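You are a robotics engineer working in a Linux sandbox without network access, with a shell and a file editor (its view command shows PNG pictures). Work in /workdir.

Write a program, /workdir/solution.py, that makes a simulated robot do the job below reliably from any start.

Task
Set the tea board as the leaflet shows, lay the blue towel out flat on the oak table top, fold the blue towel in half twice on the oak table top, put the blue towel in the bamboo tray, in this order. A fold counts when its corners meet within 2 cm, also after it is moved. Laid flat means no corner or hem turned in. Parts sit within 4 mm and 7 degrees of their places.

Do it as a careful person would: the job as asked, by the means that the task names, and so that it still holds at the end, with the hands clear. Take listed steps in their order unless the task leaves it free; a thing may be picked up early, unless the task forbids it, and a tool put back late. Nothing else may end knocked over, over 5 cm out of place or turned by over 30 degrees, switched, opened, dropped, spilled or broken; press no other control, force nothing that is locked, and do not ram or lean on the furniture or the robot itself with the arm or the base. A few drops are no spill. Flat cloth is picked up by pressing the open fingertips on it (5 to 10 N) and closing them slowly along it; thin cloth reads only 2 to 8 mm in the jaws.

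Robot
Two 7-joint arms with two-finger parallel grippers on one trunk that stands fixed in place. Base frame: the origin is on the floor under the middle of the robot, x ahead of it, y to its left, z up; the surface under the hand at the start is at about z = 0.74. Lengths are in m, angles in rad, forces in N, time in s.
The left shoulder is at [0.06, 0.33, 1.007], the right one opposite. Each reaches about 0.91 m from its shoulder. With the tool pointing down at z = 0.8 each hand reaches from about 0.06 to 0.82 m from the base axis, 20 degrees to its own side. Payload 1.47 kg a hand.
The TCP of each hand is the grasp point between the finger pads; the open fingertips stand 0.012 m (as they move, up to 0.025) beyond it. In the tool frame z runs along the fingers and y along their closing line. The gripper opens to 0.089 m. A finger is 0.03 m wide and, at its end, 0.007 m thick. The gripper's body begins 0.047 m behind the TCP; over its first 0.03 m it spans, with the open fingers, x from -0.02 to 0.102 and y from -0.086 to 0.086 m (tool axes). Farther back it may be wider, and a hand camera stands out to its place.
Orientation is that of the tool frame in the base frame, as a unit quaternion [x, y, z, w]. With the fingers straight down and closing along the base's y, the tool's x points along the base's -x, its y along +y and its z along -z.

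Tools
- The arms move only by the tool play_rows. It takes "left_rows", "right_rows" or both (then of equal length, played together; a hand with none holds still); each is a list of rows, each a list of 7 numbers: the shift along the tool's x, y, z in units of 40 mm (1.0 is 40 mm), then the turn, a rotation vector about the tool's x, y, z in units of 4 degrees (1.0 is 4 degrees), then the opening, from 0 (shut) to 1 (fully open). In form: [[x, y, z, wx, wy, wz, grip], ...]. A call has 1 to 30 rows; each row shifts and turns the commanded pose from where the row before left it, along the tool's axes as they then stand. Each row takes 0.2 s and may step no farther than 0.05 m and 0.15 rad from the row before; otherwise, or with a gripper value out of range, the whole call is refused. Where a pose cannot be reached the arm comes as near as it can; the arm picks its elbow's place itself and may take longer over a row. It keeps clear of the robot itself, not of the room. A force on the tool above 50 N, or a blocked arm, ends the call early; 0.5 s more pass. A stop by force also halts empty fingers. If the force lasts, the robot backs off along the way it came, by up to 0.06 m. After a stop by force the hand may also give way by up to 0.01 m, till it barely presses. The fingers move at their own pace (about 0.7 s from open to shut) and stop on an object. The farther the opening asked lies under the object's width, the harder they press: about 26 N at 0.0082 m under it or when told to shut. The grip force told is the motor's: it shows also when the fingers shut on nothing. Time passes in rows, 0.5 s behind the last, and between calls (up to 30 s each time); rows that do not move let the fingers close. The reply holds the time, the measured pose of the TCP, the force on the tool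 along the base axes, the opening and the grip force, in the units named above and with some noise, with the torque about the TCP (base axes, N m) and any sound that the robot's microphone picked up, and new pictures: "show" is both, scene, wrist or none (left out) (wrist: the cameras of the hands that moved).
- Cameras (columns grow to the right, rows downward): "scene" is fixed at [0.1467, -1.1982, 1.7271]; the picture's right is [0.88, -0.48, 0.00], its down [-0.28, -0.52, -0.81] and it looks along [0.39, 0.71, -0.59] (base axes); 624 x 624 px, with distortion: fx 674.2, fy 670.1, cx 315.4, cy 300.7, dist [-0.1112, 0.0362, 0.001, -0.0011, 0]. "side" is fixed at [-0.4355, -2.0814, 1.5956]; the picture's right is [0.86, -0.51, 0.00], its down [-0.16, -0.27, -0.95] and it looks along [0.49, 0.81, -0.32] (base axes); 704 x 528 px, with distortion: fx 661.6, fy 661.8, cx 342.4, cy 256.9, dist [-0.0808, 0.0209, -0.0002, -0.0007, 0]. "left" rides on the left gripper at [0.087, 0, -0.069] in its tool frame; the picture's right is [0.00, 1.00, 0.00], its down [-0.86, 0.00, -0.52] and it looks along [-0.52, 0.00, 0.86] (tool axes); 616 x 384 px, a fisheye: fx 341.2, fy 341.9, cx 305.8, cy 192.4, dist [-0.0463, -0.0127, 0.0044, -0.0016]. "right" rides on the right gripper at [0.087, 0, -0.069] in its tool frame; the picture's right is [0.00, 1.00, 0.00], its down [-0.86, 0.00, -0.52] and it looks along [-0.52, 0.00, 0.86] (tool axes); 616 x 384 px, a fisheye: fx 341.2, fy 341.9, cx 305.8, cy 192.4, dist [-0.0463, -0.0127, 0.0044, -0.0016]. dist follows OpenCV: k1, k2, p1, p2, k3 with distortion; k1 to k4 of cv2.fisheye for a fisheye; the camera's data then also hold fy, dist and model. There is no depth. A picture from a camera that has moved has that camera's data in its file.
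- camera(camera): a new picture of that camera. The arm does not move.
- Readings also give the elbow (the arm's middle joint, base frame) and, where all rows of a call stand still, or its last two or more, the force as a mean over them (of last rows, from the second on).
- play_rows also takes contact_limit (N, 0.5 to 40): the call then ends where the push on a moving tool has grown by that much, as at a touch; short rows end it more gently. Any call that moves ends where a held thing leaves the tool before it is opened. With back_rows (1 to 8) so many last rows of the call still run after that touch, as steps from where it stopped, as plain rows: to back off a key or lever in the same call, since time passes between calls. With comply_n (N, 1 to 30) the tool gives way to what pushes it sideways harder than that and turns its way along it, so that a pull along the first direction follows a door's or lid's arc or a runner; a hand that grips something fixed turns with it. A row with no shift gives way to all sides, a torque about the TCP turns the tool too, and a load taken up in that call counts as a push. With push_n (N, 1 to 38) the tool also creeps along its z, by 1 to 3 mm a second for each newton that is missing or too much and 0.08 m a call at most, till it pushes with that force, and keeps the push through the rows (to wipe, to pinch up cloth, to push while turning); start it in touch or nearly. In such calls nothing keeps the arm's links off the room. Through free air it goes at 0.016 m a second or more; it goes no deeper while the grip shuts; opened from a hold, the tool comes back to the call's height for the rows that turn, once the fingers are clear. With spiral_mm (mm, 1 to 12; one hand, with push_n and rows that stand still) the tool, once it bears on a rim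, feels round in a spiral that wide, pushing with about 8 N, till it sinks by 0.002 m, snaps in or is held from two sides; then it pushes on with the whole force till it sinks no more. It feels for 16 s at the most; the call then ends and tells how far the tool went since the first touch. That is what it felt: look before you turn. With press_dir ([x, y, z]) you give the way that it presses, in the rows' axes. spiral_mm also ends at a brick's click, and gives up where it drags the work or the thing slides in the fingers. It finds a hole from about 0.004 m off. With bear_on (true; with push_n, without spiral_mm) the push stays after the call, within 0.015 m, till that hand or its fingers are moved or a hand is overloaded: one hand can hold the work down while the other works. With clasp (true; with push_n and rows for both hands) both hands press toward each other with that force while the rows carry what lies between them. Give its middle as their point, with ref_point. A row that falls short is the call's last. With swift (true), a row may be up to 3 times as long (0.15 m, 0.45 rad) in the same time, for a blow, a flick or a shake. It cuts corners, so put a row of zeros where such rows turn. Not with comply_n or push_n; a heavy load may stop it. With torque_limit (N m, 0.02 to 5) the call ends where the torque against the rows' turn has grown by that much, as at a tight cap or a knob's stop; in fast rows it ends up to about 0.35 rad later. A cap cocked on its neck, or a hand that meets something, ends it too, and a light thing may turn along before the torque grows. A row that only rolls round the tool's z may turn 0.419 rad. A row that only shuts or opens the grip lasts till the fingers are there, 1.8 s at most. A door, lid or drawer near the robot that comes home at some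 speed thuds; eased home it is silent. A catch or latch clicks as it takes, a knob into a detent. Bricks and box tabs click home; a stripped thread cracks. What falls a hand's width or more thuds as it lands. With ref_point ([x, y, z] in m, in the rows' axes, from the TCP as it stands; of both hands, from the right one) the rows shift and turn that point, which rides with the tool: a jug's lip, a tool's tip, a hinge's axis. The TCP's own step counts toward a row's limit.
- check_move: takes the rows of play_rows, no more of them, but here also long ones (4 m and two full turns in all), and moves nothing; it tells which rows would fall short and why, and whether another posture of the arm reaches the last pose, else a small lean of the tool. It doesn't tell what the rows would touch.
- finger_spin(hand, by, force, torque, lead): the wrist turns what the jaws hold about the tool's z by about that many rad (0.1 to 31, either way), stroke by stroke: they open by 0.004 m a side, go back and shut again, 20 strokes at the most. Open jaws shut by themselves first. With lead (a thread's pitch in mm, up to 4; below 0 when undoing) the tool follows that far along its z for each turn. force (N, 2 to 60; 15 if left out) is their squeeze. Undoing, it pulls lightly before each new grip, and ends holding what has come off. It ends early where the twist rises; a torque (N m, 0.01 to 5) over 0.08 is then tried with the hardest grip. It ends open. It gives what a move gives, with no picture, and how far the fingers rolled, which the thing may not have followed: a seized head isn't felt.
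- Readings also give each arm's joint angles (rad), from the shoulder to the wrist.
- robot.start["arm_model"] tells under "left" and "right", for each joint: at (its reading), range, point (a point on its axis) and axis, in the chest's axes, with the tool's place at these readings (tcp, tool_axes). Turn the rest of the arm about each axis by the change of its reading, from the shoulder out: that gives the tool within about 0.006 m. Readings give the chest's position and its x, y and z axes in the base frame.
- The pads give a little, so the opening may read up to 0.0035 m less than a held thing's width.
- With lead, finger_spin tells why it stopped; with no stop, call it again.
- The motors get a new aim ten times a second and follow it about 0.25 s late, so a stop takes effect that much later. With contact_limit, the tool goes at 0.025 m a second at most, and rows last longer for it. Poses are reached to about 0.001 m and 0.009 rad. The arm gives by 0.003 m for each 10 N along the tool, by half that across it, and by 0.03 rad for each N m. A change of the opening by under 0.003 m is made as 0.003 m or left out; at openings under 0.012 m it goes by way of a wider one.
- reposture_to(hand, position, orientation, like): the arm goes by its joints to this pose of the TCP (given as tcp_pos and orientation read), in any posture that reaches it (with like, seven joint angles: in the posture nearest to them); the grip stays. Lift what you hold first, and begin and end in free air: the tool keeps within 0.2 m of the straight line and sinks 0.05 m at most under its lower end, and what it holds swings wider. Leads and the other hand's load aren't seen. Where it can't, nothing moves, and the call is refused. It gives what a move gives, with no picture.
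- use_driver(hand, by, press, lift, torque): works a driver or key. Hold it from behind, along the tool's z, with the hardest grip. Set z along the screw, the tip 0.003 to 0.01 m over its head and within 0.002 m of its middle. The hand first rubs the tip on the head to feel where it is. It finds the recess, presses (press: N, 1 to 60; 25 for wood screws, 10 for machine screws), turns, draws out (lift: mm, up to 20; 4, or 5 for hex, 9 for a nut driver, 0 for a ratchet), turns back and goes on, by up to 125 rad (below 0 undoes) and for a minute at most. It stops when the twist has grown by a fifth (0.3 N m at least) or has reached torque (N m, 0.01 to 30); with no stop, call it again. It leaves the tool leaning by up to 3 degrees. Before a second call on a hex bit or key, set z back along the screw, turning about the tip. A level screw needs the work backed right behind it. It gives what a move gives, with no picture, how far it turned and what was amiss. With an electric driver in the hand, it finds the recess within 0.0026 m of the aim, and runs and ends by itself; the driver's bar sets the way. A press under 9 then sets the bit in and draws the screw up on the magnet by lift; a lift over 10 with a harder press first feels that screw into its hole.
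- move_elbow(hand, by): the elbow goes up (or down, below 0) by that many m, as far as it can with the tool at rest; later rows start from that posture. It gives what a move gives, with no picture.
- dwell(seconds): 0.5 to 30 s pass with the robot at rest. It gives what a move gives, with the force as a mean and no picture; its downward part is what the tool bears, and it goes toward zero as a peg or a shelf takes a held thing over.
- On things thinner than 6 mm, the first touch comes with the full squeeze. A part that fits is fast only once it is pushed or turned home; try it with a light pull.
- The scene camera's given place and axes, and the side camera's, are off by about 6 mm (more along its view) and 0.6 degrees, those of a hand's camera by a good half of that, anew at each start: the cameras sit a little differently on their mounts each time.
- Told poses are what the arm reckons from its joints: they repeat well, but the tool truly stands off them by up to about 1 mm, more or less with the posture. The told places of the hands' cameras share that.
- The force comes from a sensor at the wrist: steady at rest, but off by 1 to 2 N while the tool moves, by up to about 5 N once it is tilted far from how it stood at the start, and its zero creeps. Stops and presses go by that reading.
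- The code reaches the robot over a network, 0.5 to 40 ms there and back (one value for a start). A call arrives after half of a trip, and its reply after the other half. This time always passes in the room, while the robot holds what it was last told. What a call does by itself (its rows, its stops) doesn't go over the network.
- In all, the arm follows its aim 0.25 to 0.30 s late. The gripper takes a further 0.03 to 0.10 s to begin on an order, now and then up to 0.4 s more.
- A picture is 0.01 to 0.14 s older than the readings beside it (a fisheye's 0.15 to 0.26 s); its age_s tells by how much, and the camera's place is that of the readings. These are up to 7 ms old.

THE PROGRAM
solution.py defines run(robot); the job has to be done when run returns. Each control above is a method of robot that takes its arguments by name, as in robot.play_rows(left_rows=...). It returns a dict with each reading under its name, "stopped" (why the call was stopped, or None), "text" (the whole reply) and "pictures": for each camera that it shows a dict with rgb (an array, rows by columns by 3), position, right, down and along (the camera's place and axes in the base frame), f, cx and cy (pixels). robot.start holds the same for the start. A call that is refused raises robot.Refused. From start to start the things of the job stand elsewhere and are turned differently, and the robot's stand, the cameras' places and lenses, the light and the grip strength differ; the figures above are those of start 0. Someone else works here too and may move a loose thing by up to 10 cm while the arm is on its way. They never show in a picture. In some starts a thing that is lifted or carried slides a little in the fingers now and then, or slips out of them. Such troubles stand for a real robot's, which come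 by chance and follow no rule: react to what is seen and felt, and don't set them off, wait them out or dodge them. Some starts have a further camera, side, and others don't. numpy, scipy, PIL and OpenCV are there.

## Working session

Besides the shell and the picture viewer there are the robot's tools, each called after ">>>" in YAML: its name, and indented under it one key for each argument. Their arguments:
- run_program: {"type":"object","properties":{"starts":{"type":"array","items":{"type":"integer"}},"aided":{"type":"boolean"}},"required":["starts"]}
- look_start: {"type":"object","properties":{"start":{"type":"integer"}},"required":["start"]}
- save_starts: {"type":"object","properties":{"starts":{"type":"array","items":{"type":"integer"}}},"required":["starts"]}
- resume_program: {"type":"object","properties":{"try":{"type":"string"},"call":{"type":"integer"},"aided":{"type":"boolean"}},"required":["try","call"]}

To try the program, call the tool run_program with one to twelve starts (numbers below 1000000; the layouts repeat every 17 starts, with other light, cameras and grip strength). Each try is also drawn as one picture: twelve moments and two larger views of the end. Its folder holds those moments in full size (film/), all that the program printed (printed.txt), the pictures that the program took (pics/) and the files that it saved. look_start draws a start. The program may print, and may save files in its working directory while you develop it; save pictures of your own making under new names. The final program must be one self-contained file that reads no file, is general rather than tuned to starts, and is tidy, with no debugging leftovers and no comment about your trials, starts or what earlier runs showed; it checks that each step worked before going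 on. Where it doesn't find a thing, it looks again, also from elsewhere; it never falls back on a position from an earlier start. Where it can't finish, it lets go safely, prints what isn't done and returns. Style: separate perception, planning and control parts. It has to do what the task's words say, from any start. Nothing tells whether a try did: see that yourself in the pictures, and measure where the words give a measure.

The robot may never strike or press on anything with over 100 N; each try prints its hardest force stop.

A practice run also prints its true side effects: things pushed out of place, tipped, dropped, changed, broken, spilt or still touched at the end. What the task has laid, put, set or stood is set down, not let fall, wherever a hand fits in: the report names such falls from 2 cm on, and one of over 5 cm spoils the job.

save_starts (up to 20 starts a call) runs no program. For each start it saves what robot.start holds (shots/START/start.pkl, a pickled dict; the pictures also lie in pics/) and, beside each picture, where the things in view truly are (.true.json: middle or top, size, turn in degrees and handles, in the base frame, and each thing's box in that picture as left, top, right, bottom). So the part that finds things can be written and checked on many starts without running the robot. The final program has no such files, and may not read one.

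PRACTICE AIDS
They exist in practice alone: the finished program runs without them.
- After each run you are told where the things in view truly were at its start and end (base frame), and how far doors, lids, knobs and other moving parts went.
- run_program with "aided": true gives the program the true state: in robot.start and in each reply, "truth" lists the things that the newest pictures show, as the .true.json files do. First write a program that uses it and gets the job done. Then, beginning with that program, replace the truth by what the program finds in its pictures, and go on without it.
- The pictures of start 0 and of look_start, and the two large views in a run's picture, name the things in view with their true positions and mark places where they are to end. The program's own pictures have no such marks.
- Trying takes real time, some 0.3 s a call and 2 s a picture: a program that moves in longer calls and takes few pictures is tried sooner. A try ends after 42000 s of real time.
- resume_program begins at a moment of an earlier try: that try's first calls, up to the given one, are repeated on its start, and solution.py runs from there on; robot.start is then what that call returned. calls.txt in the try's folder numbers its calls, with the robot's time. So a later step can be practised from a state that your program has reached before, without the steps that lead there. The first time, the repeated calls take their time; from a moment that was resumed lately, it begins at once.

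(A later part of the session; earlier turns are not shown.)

```bash
cd /workdir; cat dev/sum.py; python3 dev/sum.py 028 | cut -c1-600
```

```text
"""compact history of the towel stage: sum.py RUN [starts]"""
import sys, glob, re
runs = sorted(glob.glob('/workdir/runs/%s_start*' % sys.argv[1]), key=lambda r: int(r.split('start')[1]))
for r in runs:
    if sys.argv[2:] and r.split('start')[1] not in sys.argv[2:]: continue
    out = []
    for l in open(r + '/log.txt'):
        if l.startswith('LOOK'):
            w = l.split(); g = re.search(r'gaps \[(.*?)\] rag (\d+)', l)
            out.append('[%s a%s%s%s]' % (w[2], w[8][1:] if w[8][0] == '0' else w[8], ' O' if ' open 1 flat 0' in l else ' F' if 'flat 1' in l else '', ' g%d r%s' % (max(map(int, g.group(1).split())), g.group(2)) if g and float(w[8]) > .85 else ''))
        elif l.startswith('  TAKE'): out.append(('2' if l.count("': (") == 2 else '1') + ('' if 'TAKE True' in l else 'x'))
        elif l.startswith('    still_there False'): out.append('moved')
        elif l.startswith('    smooth'): out.append('s')
        elif l.startswith('    hang False'): out.append('HANGFAIL')
        elif l.startswith('    lay_down False'): out.append('LAYFAIL')
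        elif l.startswith(('FOLD', 'STOW')): out.append('\n   <%s>' % ' '.join(l.split()[:3]))
    print('==', r.split('start')[1], ' '.join(out))
== 408 [141 a.29] 2 [156 a.63] 2 [173 a.84] 2 [189 a.97 O g10 r8] s [197 a.99 O g9 r6] s [205 a1.01 O g15 r11] s [214 a.99 F g7 r5] 2 [234 a.50] 
   <FOLD1 True 18.4> 1 [262 a.27] 
   <FOLD2 True 18.7> [275 a.26] 
   <STOWED True 12.4> 1 [293 a.26] [333 a.26] 2x 1 [345 a.29] 2 [360 a.55] 2 [375 a.74] 2 [390 a.99 O g11 r9] s [397 a.99 O g14 r10] s [404 a1.00 O g9 r6] s [411 a1.01 F g5 r3] 2 [431 a.50] 
   <FOLD1 True 4.6> 1
== 426 [120 a.26] 2 [135 a.45] 2 [151 a.96 O g7 r9] s [158 a.97 O g9 r7] s [165 a.99 F g5 r3] 2 [185 a.46] 
   <FOLD1 True 9.7> 1 LAYFAIL [220 a.28] 
   <FOLD2 False 143.5> 1 [233 a.40] 2 [251 a.54] 2 [267 a.50] 2 [283 a.89 g24 r17] 2 [299 a.84] 2 [315 a.83] 2 [331 a.91 g20 r16] 2 [347 a.97 O g6 r9] s [356 a.98 O g8 r7] s [364 a.98 F g7 r6] 2 [385 a.47] 
   <FOLD1 True 28.6> 1 LAYFAIL
== 444 [120 a.28] 2 [135 a.80] 2 [150 a.91 g22 r18] 2 [165 a.98 F g7 r5] s [172 a.99 F g6 r5] s [181 a1.00 F g6 r5] 2 [201 a.51] 
   <FOLD1 True 5.1> 1 [231 a.26] 
   <FOLD2 True 9.9> [245 a.26] 
   <STOWED True 7.3> 1 [261 a.33] 2 [276 a.50] 2 [291 a.79] 2 [306 a.97 O g14 r10] s [313 a.98 O g10 r7] s [321 a.98 O g8 r6] s [328 a.99 F g3 r5] 2 [348 a.48] 
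   <FOLD1 True 17.5> 1 [378 a.28] 
   <FOLD2 True 46.3> [392 a.26] 
   <STOWED True 28.1>
== 462 [112 a.23] 2 [127 a.45] 2 [143 a.79] [156 a.79] 2x [168 a.79] 2x [184 a.79] 2x 1 [198 a.40] [238 a.40] 2x [278 a.40] 2x [318 a.40] 2x moved [322 a.40] 1x 1 [335 a.35] 1 [347 a.39] 1 [360 a.40] 1 [372 a.28] 2 [387 a.50] 2 HANGFAIL [402 a.32] 2 [418 a.44] [430 a.43] 1x 2 [446 a.63] 2 [464 a.85] 2
== 480 [109 a.26] 2 [124 a.30] 2 [141 a.50] 2 [159 a.63] 2 [175 a.90 g13 r11] 2 [190 a.97 O g6 r9] s [197 a.96 O g6 r6] s [206 a.97 O g7 r10] 2 HANGFAIL [221 a.74] 2 HANGFAIL [234 a.76] 1 HANGFAIL [247 a.76] 2 HANGFAIL [262 a.52] 2 HANGFAIL [277 a.46] 1 [290 a.44] 2 HANGFAIL [305 a.33] 2 [320 a.43] 1 [332 a.39] 2 [347 a.74] 2 [362 a.89 g16 r11] 2
== 500 [142 a.22] 2 [157 a.32] 2 [174 a.54] 2 [189 a.94 g8 r12] 2 [204 a.97 O g6 r12] s [211 a.99 O g14 r10] s [218 a1.00 g12 r8] 2 [233 a.98 O g8 r8] s [240 a.99 O g11 r9] s [249 a.99 O g8 r15] 2 [264 a.97 O g8 r13] s [273 a1.00 F g6 r7] s [280 a1.01 F g6 r6] 2 [300 a.49] 
   <FOLD1 True 26.8> 1 [329 a.29] 
   <FOLD2 True 57.3> [344 a.28] 
   <STOWED False 35.6>
== 519 [111 a.26] 2 [126 a.65] 2 [141 a.78] 2 [157 a.96 O g9 r14] s [164 a.97 O g6 r9] s [171 a.99 F g6 r5] 2 [191 a.50] 
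   <FOLD1 True 10.7> 1 [219 a.28] 
   <FOLD2 True 37.8> [234 a.27] 
   <STOWED True 35.2> 1 [248 a.27] 2 [264 a.37] [277 a.37] 2x 2 [293 a.40] 2 [308 a.41] 1 [320 a.40] 2 HANGFAIL [335 a.26] 2 [350 a.31] 1
== 538 [146 a.25] 2 [163 a.37] 2 [180 a.84] 2 [195 a.97 F g4 r5] s [202 a.99 O g4 r9] s [211 a1.00 F g5 r6] 2 [231 a.51] 
   <FOLD1 True 4.6> 1 [260 a.29] 
   <FOLD2 True 33.3> [275 a.28] 
   <STOWED True 35.2> 1 [292 a.46] 2 [308 a.70] 2 HANGFAIL [324 a.59] 2 [339 a.92 g6 r20] 2 [355 a.95 O g3 r7] s [362 a.96 O g5 r11] s [370 a.95 O g5 r14] 2 [387 a.91 g35 r24] 2 [403 a.96 O g13 r10] s [410 a.97 O g12 r10] s [418 a.97 O g13 r11] s [425 a.98 O g14 r10] s [432 a.97 O g5 r9] 2
== 556 [121 a.26] 2 [138 a.65] 2 [156 a.93 O g8 r12] s [163 a.94 O g10 r12] s [170 a.94 g13 r11] 2 [185 a.97 O g5 r7] s [192 a.99 F g5 r6] s [201 a.99 F g6 r7] 2 [221 a.51] 
   <FOLD1 True 4.6> 1 [249 a.26] 
   <FOLD2 True 16.7> [264 a.26] 
   <STOWED True 14.1> 1 [279 a.24] 1 [292 a.44] 2 [307 a.73] 2 [322 a.88 g23 r16] 2 [337 a.95 O g18 r12] s [344 a.97 O g8 r7] s [352 a.97 O g7 r6] 2 [368 a.93 g25 r18] 2 [383 a.95 O g4 r7] s [390 a.98 O g5 r8] s [397 a.99 F g5 r6] 2 [417 a.49] 
   <FOLD1 True 13.2> 1
== 574 [109 a.30] 2 [124 a.82] 2 [140 a.99 F g4 r4] s [147 a1.00 F g4 r4] s [155 a1.01 F g3 r2] 2 [175 a.49] 
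   <FOLD1 True 8.6> 1 [204 a.33] 
   <FOLD2 False 168.2> 1 [217 a.35] moved [224 a.35] 2x 2 [242 a.51] 2 [258 a.51] 2 [274 a.42] 1 HANGFAIL [286 a.42] 2 [302 a.69] 2 HANGFAIL [319 a.38] 2 [337 a.42] 1 [351 a.44] 2 [367 a.66] 2
== 593 [109 a.26] 1 [121 a.52] 2 [138 a.71] 2 [154 a.88 g48 r39] 2 [169 a.90 g38 r27] 2 HANGFAIL [184 a.48] 2 HANGFAIL [199 a.35] 1 [211 a.54] 2 [226 a.66] 2 [241 a.93 O g13 r9] s [248 a.95 O g12 r10] s [255 a.97 O g11 r11] s [262 a.98 O g8 r6] s [269 a.96 O g8 r5] 2 [284 a.95 O g12 r13] s [291 a.96 O g15 r14] s [298 a.97 O g16 r15] s [305 a1.00 O g10 r9] s [312 a1.00 O g10 r7] 2 [328 a.97 O g10 r12] s [335 a.99 O g10 r15] s [344 a1.00 O g10 r7] s [351 a1.00 O g9 r6] 2 [371 a.51] 
   <FOLD1 True 25.3> 1 [399 a.27] 
   <FOLD2 True 27.0>
== 611 [109 a.22] 2 [124 a.50] 2 [141 a.93 O g11 r11] s [148 a.92 g14 r9] 2 [163 a.95 O g5 r10] s [170 a.95 O g5 r9] s [178 a.96 O g6 r14] moved [184 a.96 O g5 r14] 2x 2 [199 a.96 g22 r17] 2 [214 a.93 O g9 r7] s [221 a.95 O g10 r8] s [229 a.95 O g10 r12] s [237 a.96 O g20 r15] s [244 a.92 g15 r12] 2 [259 a.97 O g4 r6] s [266 a.98 O g5 r13] s [274 a.99 O g5 r13] 1 [286 a.47] 2 [303 a.54] 2 [320 a.55] 2 [336 a.94 g32 r24] 2 [352 a.90 g33 r25] 2
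```

```bash
cd /workdir; cat parts/70_tea.py
```

```text
# ---------------------------------------------------------------- the job: the tea set

class TeaSet:
    """As the leaflet shows: the teapot in the big ring, with its spout to the left when seen
    from it toward the cups; then the infuser in it, the lid on that, and a cup in each small ring."""

    HAND = "right"
    LOOKOUTS = ((0.41, 0.02), (0.41, -0.36), (0.3, -0.2), (0.33, 0.1), (0.48, -0.52), (0.55, -0.15))
    FOOT_OVER_BOARD = {POT: 0.0, INFUSER: 0.028, LID: 0.059, CUP: 0.0}
    SEATED = 0.0025         # a part that stops higher than this over its seat has landed on an edge
    TRIES = 6

    def __init__(self, station):
        self.station, self.arms = station, station.arms
        self.board = None
        self.loose, self.placed = [], []
        self.towel = np.zeros((0, 3))

    def run(self):
        for hand in SHOULDER:
            self.arms.reposture(hand, self.station.home(hand))
        self.survey(self.calibrate())
        for kind in (POT, INFUSER, LID):
            self.set_part(kind, POT_SEAT)
        for seat in sorted(CUP_SEATS, key=lambda seat: -self.board.point(seat)[0]):
            self.set_part(CUP, seat)

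    # -- finding things

    def lookout(self, index):
        place = at(self.LOOKOUTS[index], self.station.z)
        pose = looking_at(place, 0.43, allowed_yaw(self.HAND, place, 0.0), 0.42)
        return self.station.look_from(self.HAND, pose, MAX_OPENING)

    def find_board(self):
        views = []
        for index in range(len(self.LOOKOUTS)):
            views.append(self.lookout(index))
            found = [find_board(view, self.station.z, MAP_LOW, MAP_HIGH) for view in views[-2:] if index > 0]
            if any(found):
                self.board = max(filter(None, found), key=lambda board: board.quality)
                return views
        raise Unfinished("the tea board was not found")

    def calibrate(self):
        """Looks at the board from all round, to learn how the camera sits on the hand.
        Returns the views from the lookouts."""
        for _ in range(3):
            far = self.find_board()
            middle = self.board.point((0, 0))
            stands = ((allowed_yaw(self.HAND, middle, 0.0), 0.27, 0.0), (-1.57, 0.24, 0.3), (-3.14, 0.3, 0.6), (-4.6, 0.24, 0.1))
            near = [self.station.look_from(self.HAND, looking_at(middle, distance, yaw, tilt), ceiling=0.12)
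                    for yaw, distance, tilt in stands]
            mount, board = calibrate(near + far[-2:], self.board)
            if all(fit_board([view], board).quality > 0.55 for view in near):
                self.station.mounts[self.HAND], self.board = mount, board
                for view in far:
                    view.remount(mount)
                return far
        raise Unfinished("the tea board could not be measured")

    def survey(self, views=()):
        """Finds the loose parts afresh, from more places as long as some are missing."""
        views, self.loose = list(views), []
        for index in range(len(self.LOOKOUTS)):
            if index >= len(views):
                views.append(self.lookout(index))
                self.follow_board(views[index])
            self.station.table.add(views[index], self.station.z)
            self.station.table.add_under(board_points(self.board))
            self.note_parts(views[index])
            if index > 0 and not any(self.missing(kind) for kind in self.FOOT_OVER_BOARD):
                break
        self.towel = towel_points(views, self.station.z)
        self.station.table.add_under(np.vstack([self.towel] + [body_points(thing) for thing in self.loose]))
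        for pot in (thing for thing in self.loose if thing.kind is POT):
            pot.spout, _ = find_spout(views, pot.foot)

    def missing(self, kind, among=None):
        among = self.loose + self.placed if among is None else among
        return (4 if kind is CUP else 1) - sum(thing.kind is kind for thing in among)

    def note_parts(self, view):
        """Adds what the view shows to the loose parts; of two at one place, the clearer is kept."""
        surface = ndimage.binary_dilation(self.station.table.surface(), np.ones((9, 9)))
        things = list(self.loose)
        for kind in (kind for kind in self.FOOT_OVER_BOARD if self.missing(kind, self.placed)):
            for thing in find_parts(view, kind, self.station.z, MAP_LOW, MAP_HIGH, 6):
                if self.over_board(thing.foot):
                    top = view.slide_to(thing.foot + kind.height * UP, self.station.z + BOARD_TOP + kind.height)
                    thing = fit_part(view, kind, top - kind.height * UP)
                if surface[map_cells(thing.foot)]:
                    thing.quality += 0.3 * (kind is POT) - 0.3 * norm(thing.foot[:2] - view.place[:2])
                    things.append(thing)
        self.loose = []
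        for thing in sorted(things, key=lambda thing: -thing.quality):
            apart = all(norm((thing.foot - other.foot)[:2]) > 0.6 * (thing.kind.radius + other.kind.radius)
                        for other in self.loose + self.placed)
            if apart and self.missing(thing.kind):
                self.loose.append(thing)

    def over_board(self, place):
        return bool(np.all(abs(turned(place[:2] - self.board.middle[:2], -self.board.yaw)) < BOARD_SIZE / 2))

    def free_rings(self, but=None):
        """The rings that nothing hides, leaving out the one at the place but."""
        hidden = [thing.foot for thing in self.placed] + ([] if but is None else [but])
        return [ring for ring in RINGS if all(norm((self.board.point(ring[0]) - h)[:2]) > 0.02 for h in hidden)]

    def follow_board(self, view, but=None):
        """Measures the board anew, and tells if it has been moved; what stands on it has gone along."""
        rings = self.free_rings(but)
        here = fit_board([view], self.board, rings)
        found = here if here.quality > 0.45 else find_board(view, self.station.z, MAP_LOW, MAP_HIGH, rings)
        if found is None or (found is not here and found.quality < here.quality + 0.2):
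            return False
        found.yaw = self.board.yaw + wrap(found.yaw - self.board.yaw, math.pi)
        shift = max(norm(found.point(seat) - self.board.point(seat)) for seat, _, _ in RINGS)
        print("   board", round(shift * 1000, 1), round(found.quality, 2))
        if norm(view.place - found.middle) > 0.3 and shift < 0.012:
            return False
        for thing in self.placed:
            local = turned(thing.foot[:2] - self.board.middle[:2], -self.board.yaw)
            thing.foot = at(found.point(local), thing.foot[2])
            thing.spout += found.yaw - self.board.yaw
        self.board = found
        return shift > 0.005

    def clutter(self, but=None):
        things = [body_points(thing) for thing in self.loose + self.placed if thing is not but]
        return np.vstack(things + [board_points(self.board), self.towel, self.station.table.backdrop(self.station.z)])

    def seat_of(self, kind, local):
        if kind in (INFUSER, LID):
            return at(self.placed[-1].foot, self.board.point(local)[2] + self.FOOT_OVER_BOARD[kind])
        return self.board.point(local)

    def hover(self, thing, yaw):
        back = 0.04 * heading(yaw) if thing.kind is POT else np.zeros(2)
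        pose = Pose(thing.foot + at(-back, thing.kind.height + 0.06), yaw)
        return self.station.look_from(self.HAND, pose, approach_opening(thing.kind), ceiling=0.15)

    def refind(self, thing, view, least=0.45):
        """Measures a part anew, if it is still near where it was."""
        found = fit_part(view, thing.kind, thing.foot)
        if found.quality < least:
            near = find_parts(view, thing.kind, thing.foot[2], thing.foot[:2] - 0.12, thing.foot[:2] + 0.12)
            others = [other for other in self.loose + self.placed if other is not thing and other.kind is thing.kind]
            near = [t for t in near if all(norm((t.foot - other.foot)[:2]) > 0.025 for other in others)]
            found = min(near, key=lambda t: norm(t.foot - thing.foot), default=None)
        thing.quality = found.quality if found else 0.0
        if found:
            thing.foot = found.foot
        return found is not None

    def measure_pot(self, pot):
        """Tells the spout from the handle, from the side."""
        for _ in range(3):
            low, high = yaw_range(self.HAND, pot.foot)
            yaws = [yaw for yaw in wrap(pot.spout) + math.pi * np.arange(-2.5, 2) if low <= yaw <= high]
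            yaw = min(yaws, key=lambda yaw: abs(yaw - self.arms.pose(self.HAND).yaw))
            view = self.station.look_from(self.HAND, looking_at(pot.foot + 0.04 * UP, 0.22, yaw, -0.15), ceiling=0.15)
            if not self.refind(pot, view):
                return False
            pot.spout, margin = find_spout([view], pot.foot)
            if margin > 0.08 and abs(wrap(pot.spout - yaw - math.pi / 2, math.pi)) < 0.7:
                return True
        return False

    # -- moving them

    def set_part(self, kind, local):
        for _ in range(self.TRIES):
            things = [thing for thing in self.loose if thing.kind is kind]
            if things:
                thing = min(things, key=lambda thing: norm(thing.foot - self.board.point(local)))
                if self.take_and_set(thing, local):
                    self.loose.remove(thing)
                    self.placed.append(thing)
                    return
                if thing.quality > 0:
                    continue
            self.survey()
        raise Unfinished(f"the {kind.name} is not in its place")

    def take_and_set(self, thing, local):
        """One try. If it fails, thing.quality tells whether the thing's place is still known."""
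        kind = thing.kind
        if kind is POT and not self.measure_pot(thing):
            return False
        take, put = plan_grip(self.HAND, thing, self.seat_of(kind, local), self.board.yaw + math.pi / 2,
                              self.clutter(but=thing), self.arms.pose(self.HAND).yaw)
        before = thing.foot
        if not self.refind(thing, self.hover(thing, take)) or norm(thing.foot - before) > 0.012:
            return False
        if not self.grip(thing, take):
            return False
        origin, gap = thing.foot, self.deliver(thing, local, put)
        if gap is None and self.holds(kind) and self.carry(thing, origin, take):
            self.lower(holding(kind, origin, take))
        self.let_go(kind)
        thing.quality = 0.0
        return gap is not None and self.is_seated(thing, local, sure=gap < self.SEATED)

    def grip(self, thing, yaw):
        kind = thing.kind
        pose = holding(kind, thing.foot, yaw)
        over = pose.shifted(UP * (kind.height - kind.grip_height + 0.004))
        if self.arms.go(self.HAND, over.at_height(self.arms.pose(self.HAND).p[2]), over, rest=1, speed=0.15):
            self.arms.go(self.HAND, pose, speed=0.025, contact_limit=7)
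        if norm(self.arms.pose(self.HAND).p - pose.p) < 0.004:
            self.arms.jaws({self.HAND: max(0.0, kind.grip_width - 0.012)})
            if self.holds(kind):
                return True
        self.let_go(kind)
        return False

    def holds(self, kind):
        return abs(self.arms.opening(self.HAND) - kind.grip_width + 0.001) < 0.005

    def deliver(self, thing, local, yaw):
        """Carries a held part to its seat, also if that has moved, and lowers it there.
        Returns how far above the seat it stopped, or None."""
        kind, start = thing.kind, self.arms.pose(self.HAND)
        spout_offset, in_hand = thing.spout - start.yaw, start.p[2] - thing.foot[2]
        for _ in range(3):
            if kind is POT:
                yaw += wrap(self.board.yaw + math.pi / 2 - spout_offset - yaw)
            if not self.carry(thing, self.seat_of(kind, local), yaw):
                return None
            if self.follow_board(self.station.view(self.HAND), but=thing.foot):
                continue
            thing.foot, thing.spout = self.seat_of(kind, local), yaw + spout_offset
            fingers_on_pot = 0.008 if kind is INFUSER else 0.0
            gap = self.feel_into_seat(Pose(thing.foot + (in_hand + fingers_on_pot) * UP, yaw))
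            return gap if self.holds(kind) else None
        return None

    def carry(self, thing, seat, yaw):
        """Brings a held part to just over a seat; False if it did not get there."""
        kind, start = thing.kind, self.arms.pose(self.HAND)
        clutter, in_hand = self.clutter(but=thing), holding(kind, np.zeros(3), yaw).p
        radius = 0.08 if kind is POT else max(kind.radius, kind.grip_width / 2 + 0.013) + 0.007
        end = seat + (0.052 if kind is INFUSER else 0.024) * UP
        way = plan_carry(start.p - in_hand, end, radius, clutter, self.station.table.surface())
        lengths = np.cumsum([1e-6] + [norm((b - a)[:2]) + 1e-6 for a, b in zip(way, way[1:])])
        poses = [holding(kind, foot, start.yaw + share * (yaw - start.yaw))
                 for foot, share in zip(way, (lengths - lengths[0]) / (lengths[-1] - lengths[0]))]
        poses = keep_clear(poses, kind.grip_width, clutter) + [holding(kind, end, yaw)]
        arrived = self.arms.go(self.HAND, *poses, speed=0.16, rest=2)
        thing.foot = self.arms.pose(self.HAND).p - in_hand
        return arrived and self.holds(kind)

    def lower(self, goal, over=0.0):
        """Lowers the hand until its load touches; returns how far above the goal that was."""
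        here = self.arms.pose(self.HAND)
        over = goal.at_height(max(here.p[2], goal.p[2] + over))
        self.arms.go(self.HAND, here.at_height(over.p[2]), over, rest=1, speed=0.05)
        self.arms.go(self.HAND, goal.shifted(-0.005 * UP), speed=0.015, contact_limit=3)
        print("   lower: ended", np.round((self.arms.pose(self.HAND).p - goal.p) * 1000, 1))
        return self.arms.pose(self.HAND).p[2] - goal.p[2]

    def feel_into_seat(self, goal):
        """Lowers a part; if it lands on an edge, tries a little to each side."""
        tries = [(self.lower(goal), goal)]
        for side in spokes(4):
            if tries[-1][0] < self.SEATED:
                break
            beside = goal.shifted(at(0.0016 * side, 0.0))
            tries.append((self.lower(beside, tries[-1][0] + 0.002), beside))
        gap, best = min(tries, key=lambda tried: tried[0])
        return gap if best is tries[-1][1] else self.lower(best, tries[-1][0] + 0.002)

    def let_go(self, kind):
        self.arms.jaws({self.HAND: approach_opening(kind)})
        here = self.arms.pose(self.HAND)
        self.arms.go(self.HAND, here.shifted(UP * (kind.height - kind.grip_height + 0.01)), speed=0.1)

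    def is_seated(self, thing, local, sure):
        """Looks at a part that was set down; unless it was felt to sit, the picture has to be clear."""
        view = self.hover(thing, self.arms.pose(self.HAND).yaw)
        self.follow_board(view, but=thing.foot)
        seat = self.seat_of(thing.kind, local)
        if not self.refind(thing, view, 0.25 if sure else 0.45):
            return False
        print("   seated:", thing.kind.name, np.round((thing.foot - seat) * 1000, 1), round(thing.quality, 2))
        miss = norm((thing.foot - seat)[:2])
        return miss < 0.004 if sure else miss < 0.002 and thing.quality > 0.8
```

```bash
cd /workdir; cat parts/22_tea_sight.py
```

```text
# ---------------------------------------------------------------- perception: the tea set

def soft(x, width):
    return np.clip(0.5 + x / (2 * width), 0.0, 1.0)


def is_green(t):
    return soft(-0.2 - t[..., 1] + 0.5 * t[..., 2], 0.06)


def is_clay(t):
    return soft(t[..., 1] - 0.135, 0.04)


def is_grey(t):
    return soft(-0.1 - t[..., 1], 0.03) * soft(-0.17 - t[..., 2], 0.04) * (1 - is_green(t)) * (1 - is_blue(t))


def is_blue(t):
    return soft(-0.47 - t[..., 2], 0.05)


def is_dark_wood(t):
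    return soft(-0.35 - t[..., 0], 0.15) * soft(t[..., 1] - 0.015, 0.025) * soft(-0.02 - t[..., 2], 0.03)


def is_oak(t):
    return soft(0.085 - abs(t[..., 1] - 0.01), 0.02) * soft(t[..., 2] + 0.11, 0.03) * soft(t[..., 0] + 0.9, 0.1)


@dataclass(frozen=True, eq=False)
class Kind:
    """A round part. Rims are (radius, height, change of tone outward); bands are
    (inner radius, outer radius, colour test, weight) at the first rim's height."""
    name: str
    radius: float
    height: float
    rims: tuple
    bands: tuple
    grip_width: float
    grip_height: float      # of the fingertips, over the part's foot


LIGHTER, DARKER = (1.0, 0.0, 0.0), (-1.0, 0.0, 0.0)
POT = Kind("teapot", 0.043, 0.064, ((0.0241, 0.064, LIGHTER),),
           ((0.0, 0.036, is_clay, 1.0), (0.0, 0.02, lambda t: soft(-1.05 - t[..., 0], 0.3), 0.3)), 0.086, 0.012)
INFUSER = Kind("infuser", 0.030, 0.038, ((0.0297, 0.038, (0.0, 1.5, 1.5)), (0.0214, 0.038, LIGHTER)),
               ((0.02, 0.028, is_grey, 1.0), (0.033, 0.037, is_grey, -0.8)), 0.059, 0.029)
LID = Kind("lid", 0.029, 0.032, ((0.0294, 0.0085, (0.3, -2.5, 1.0)),),
           ((0.0, 0.026, is_clay, 1.0), (0.034, 0.039, is_clay, -0.8)), 0.014, 0.019)
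CUP = Kind("cup", 0.024, 0.041, ((0.0207, 0.041, LIGHTER),),
           ((0.0, 0.021, is_green, 1.0), (0.03, 0.034, is_green, -0.5)), 0.048, 0.017)

BOARD_SIZE = np.array([0.259, 0.155])
BOARD_TOP, RING_TOP = 0.012, 0.017
POT_SEAT = np.array([-0.0685, 0.0])
CUP_SEATS = np.array([[0.0225, -0.0364], [0.0225, 0.0364], [0.089, -0.0364], [0.089, 0.0364]])
RINGS = [(POT_SEAT, 0.0317, 0.0376)] + [(seat, 0.0169, 0.023) for seat in CUP_SEATS]


@dataclass(eq=False)
class Thing:
    kind: Kind
    foot: np.ndarray        # the middle of its underside
    quality: float = 0.0
    spout: float = 0.0      # the teapot's only: the way that it points


@dataclass
class Board:
    middle: np.ndarray      # on the table
    yaw: float              # from the teapot's seat toward the cups' seats
    quality: float = 0.0

    def point(self, local, height=BOARD_TOP):
        return at(self.middle[:2] + turned(local, self.yaw), self.middle[2] + height)


def spokes(count):
    angles = np.arange(count) * 2 * math.pi / count
    return np.stack([np.cos(angles), np.sin(angles)], -1)


def plane_grid(low, high, step):
    xs, ys = np.arange(low[0], high[0], step), np.arange(low[1], high[1], step)
    return np.stack(np.meshgrid(xs, ys, indexing="ij"), -1)


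def part_outline(kind, foot, count=48):
    """Points on a part's rims, their outward normals and the changes of tone across them."""
    out = spokes(count)
    return (np.vstack([foot + at(out * radius, z) for radius, z, _ in kind.rims]),
            np.vstack([at(out, 0.0)] * len(kind.rims)),
            np.vstack([np.tile(change, (count, 1)) for _, _, change in kind.rims]))


def board_outline(board, eye, rings=RINGS):
    """Like part_outline; a wall that faces the eye ends at its foot, any other at its top."""
    pieces = []
    for seat, inner, outer in rings:
        out = spokes(32)
        pieces.append((seat + out * inner, -out, BOARD_TOP, RING_TOP, DARKER))
        pieces.append((seat + out * outer, out, BOARD_TOP, RING_TOP, DARKER))
    for out in spokes(4):
        along = np.linspace(-0.45, 0.45, 20)[:, None] * left_of(out)
        pieces.append(((out / 2 + along) * BOARD_SIZE, np.tile(out, (20, 1)), 0.0, BOARD_TOP, LIGHTER))
    points, normals, changes = [], [], []
    for local, out, low, high, change in pieces:
        rim, normal = board.point(local, high), at(turned(out, board.yaw), 0.0)
        rim[np.sum((eye - rim) * normal, 1) > 0, 2] -= high - low
        points.append(rim)
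        normals.append(normal)
        changes.append(np.tile(change, (len(rim), 1)))
    return np.vstack(points), np.vstack(normals), np.vstack(changes)


def find_edges(view, outline, reach):
    """The sharpest fitting edge along each normal: which points have one, its pixel, the
    normal in the picture, and how many points are in view."""
    points, normals, changes = outline
    across = view.project(points + normals * 0.001) - view.project(points - normals * 0.001)
    step = 0.002 * 0.5 / max(np.median(np.linalg.norm(across, axis=1)), 0.2)
    count = int(reach / step) + 4
    offsets = np.arange(-count, count + 1) * step
    tones, seen = view.sample(points[:, None] + normals[:, None] * offsets[:, None])
    level = np.einsum("nkc,nc->nk", tones, changes)
    slope = (level[:, 4:] - level[:, :-4]) * (seen[:, 4:] & seen[:, :-4])
    best = np.argmax(slope[:, 1:-1], 1) + 1
    a, b, c = (slope[np.arange(len(best)), best + k] for k in (-1, 0, 1))
    shift = offsets[best + 2] + step * np.clip((a - c) / np.minimum(2 * (a - 2 * b + c), -1e-6), -0.5, 0.5)
    in_view = seen[:, count - 3:count + 4].all(1)
    found = np.flatnonzero(in_view & (b > 0.06) & (b >= a) & (b >= c))
    pixels = view.project(points + normals * shift[:, None])
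    tangents = np.cross(UP, normals) * 0.001
    along = view.project(points + tangents) - view.project(points - tangents)
    across = np.stack([along[:, 1], -along[:, 0]], -1) / np.linalg.norm(along, axis=1)[:, None]
    return found, pixels[found], across[found], int(in_view.sum())


def fit_outline(views, outline_of, guess, spread, reaches=(0.005, 0.002)):
    """Fits the values behind outline_of(values, view) to the edges in the views. spread is how
    far each may stray from the guess. Returns them, and the share of the outline that fits."""
    guess, spread = np.asarray(guess, float), np.asarray(spread, float)
    values, steps, quality = guess, np.zeros(len(guess)), 0.0
    for reach in reaches:
        edges = [find_edges(view, outline_of(values, view), reach) for view in views]

        def misses(trial):
            parts = []
            for view, (found, pixels, across, _) in zip(views, edges):
                points = outline_of(trial, view)[0][found]
                parts.append(np.sum((view.project(points) - pixels) * across, 1))
            return np.concatenate(parts)

        if sum(len(e[0]) for e in edges) < 12:
            return guess, 0.0
        steps = optimize.least_squares(lambda s: np.append(misses(guess + s * spread), 0.3 * s), steps,
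                                       loss="cauchy", f_scale=0.6, max_nfev=15, xtol=1e-3, ftol=1e-3).x
        values = guess + steps * spread
        whole = len(views) * len(outline_of(values, views[0])[0])
        distance = min(norm(outline_of(values, view)[0].mean(0) - view.place) for view in views)
        leeway = max(1.3, 0.0008 * views[0].focal[0] / distance)
        quality = np.sum(abs(misses(values)) < leeway) / max(sum(e[3] for e in edges), 0.45 * whole)
    return values, float(quality)


def fit_part(view, kind, foot, spread=(0.01, 0.01, 0.0), reaches=(0.005, 0.002)):
    """The part's exact place near foot; spread is how unsure that is along each axis."""
    foot, quality = fit_outline([view], lambda foot, _: part_outline(kind, foot), foot, spread, reaches)
    inner, outer, has_colour, _ = kind.bands[0]
    band = np.linspace(inner, outer, 4)[:, None, None] * spokes(16)
    tones, seen = view.sample(foot + at(band, kind.rims[0][1]))
    coloured = seen.any() and has_colour(tones)[seen].mean() > 0.4
    return Thing(kind, foot, quality if coloured else 0.0)


def find_parts(view, kind, z, low, high, most=4):
    """Parts of a kind that stand at the height z within a rectangle, the clearest first."""
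    step = 0.002
    grid = plane_grid(np.subtract(low, 0.04), np.add(high, 0.04), step)
    tones, seen = view.sample(at(grid, z + kind.rims[0][1]))
    radius = np.linalg.norm(plane_grid((-0.04, -0.04), (0.041, 0.041), step), axis=-1)
    score = np.zeros(seen.shape, np.float32)
    for inner, outer, test, weight in kind.bands:
        band = ((radius >= inner) & (radius <= outer)).astype(np.float32)
        hits = cv2.filter2D((test(tones) * seen).astype(np.float32), -1, band / band.sum())
        score += weight * hits
    peaks = np.argwhere((score == ndimage.maximum_filter(score, 15)) & (score > 0.45))
    things = []
    for i, j in sorted(peaks, key=lambda ij: -score[tuple(ij)])[:most + 6]:
        thing = fit_part(view, kind, at(grid[i, j], z), reaches=(0.009, 0.005, 0.002))
        inside = np.all(thing.foot[:2] >= low) and np.all(thing.foot[:2] <= high)
        if inside and thing.quality > 0.62 and all(norm(thing.foot - t.foot) > 0.03 for t in things):
            things.append(thing)
    return sorted(things, key=lambda t: -t.quality)[:most]


SPOUT_LINE = np.array([[0.048, 0.030], [0.053, 0.034], [0.058, 0.039], [0.061, 0.044], [0.064, 0.050], [0.066, 0.054]])
HANDLE_LINE = np.array([[0.046, 0.049], [0.052, 0.050], [0.059, 0.049], [0.065, 0.044], [0.068, 0.036],
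                        [0.066, 0.027], [0.059, 0.021], [0.052, 0.020]])


def find_spout(views, foot):
    """The way that the teapot's spout points, and by how much it beats the opposite way."""
    line = np.vstack([SPOUT_LINE, HANDLE_LINE * [-1, 1]])
    ways = spokes(360)
    points = foot + at(ways[:, None] * line[:, :1], np.broadcast_to(line[:, 1], (360, len(line))))
    aside = at(np.stack([-ways[:, 1], ways[:, 0]], -1), 0.0)[:, None] * 0.008
    scores = np.zeros(360)
    for view in views:
        tones, seen = view.sample(points)
        redness = np.clip(tones[..., 1] - 0.3 * tones[..., 2], 0.05, 0.3) / 0.25
        sight = points - view.place
        beside = np.cross(sight / np.linalg.norm(sight, axis=-1, keepdims=True), foot + 0.032 * UP - points)
        weight = seen * (np.linalg.norm(beside, axis=-1) > 0.043)
        scores += np.sum((redness - 0.7) * weight, 1) / len(line)
    scores = ndimage.gaussian_filter1d(scores, 2, mode="wrap")
    best = int(np.argmax(scores))
    rival = max(scores[(best + k) % 360] for k in range(30, 331))
    return wrap(math.radians(best)), float(scores[best] - rival)


def fit_board(views, board, rings=RINGS, reaches=(0.004, 0.002)):
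    def outline(values, view):
        return board_outline(Board(at(values[:2], board.middle[2]), values[2]), view.place, rings)

    values, quality = fit_outline(views, outline, (*board.middle[:2], board.yaw), (0.01, 0.01, 0.05), reaches)
    return Board(at(values[:2], board.middle[2]), values[2], quality)


def find_board(view, z, low, high, rings=RINGS):
    """The board within a rectangle, or None. Dark wood gives its outline, the rings its front."""
    step = 0.003
    grid = plane_grid(np.subtract(low, 0.16), np.add(high, 0.16), step)
    tones, seen = view.sample(at(grid, z + BOARD_TOP))
    wood = ((is_dark_wood(tones) * (1 - is_clay(tones)) - 0.8 * is_oak(tones) - is_grey(tones)) * seen).astype(np.float32)
    patch = plane_grid((-0.159, -0.159), (0.16, 0.16), step)
    candidates = []
    for yaw in np.radians(np.arange(0, 180, 4)):
        beyond = np.max(abs(turned(patch, -yaw)) - BOARD_SIZE / 2, -1)
        kernel = (beyond < 0) * (1.0 + 2.0 * (beyond > -0.012)) - 3.0 * ((beyond > 0) & (beyond < 0.012))
        score = cv2.filter2D(wood, -1, kernel.astype(np.float32), borderType=cv2.BORDER_CONSTANT)
        i, j = np.unravel_index(np.argmax(score), score.shape)
        candidates.append((score[i, j], grid[i, j], yaw))
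    _, middle, yaw = max(candidates, key=lambda c: c[0])
    boards = [fit_board([view], Board(at(middle, z), yaw + flip), rings, (0.008, 0.004, 0.002)) for flip in (0, math.pi)]
    best = max(boards, key=lambda b: b.quality)
    return best if best.quality > 0.55 else None


def calibrate(views, board):
    """The camera's true seat on its mount and the board's place, from views of it from all round."""
    def outline(values, view):
        view.remount(values[3:])
        return board_outline(Board(at(values[:2], board.middle[2]), values[2]), view.place)

    spread = (0.01, 0.01, 0.05) + (0.003,) * 3 + (0.008,) * 3
    values, quality = fit_outline(views, outline, (*board.middle[:2], board.yaw, *np.zeros(6)), spread,
                                  (0.007, 0.005, 0.003, 0.002))
    return values[3:], Board(at(values[:2], board.middle[2]), values[2], quality)
```

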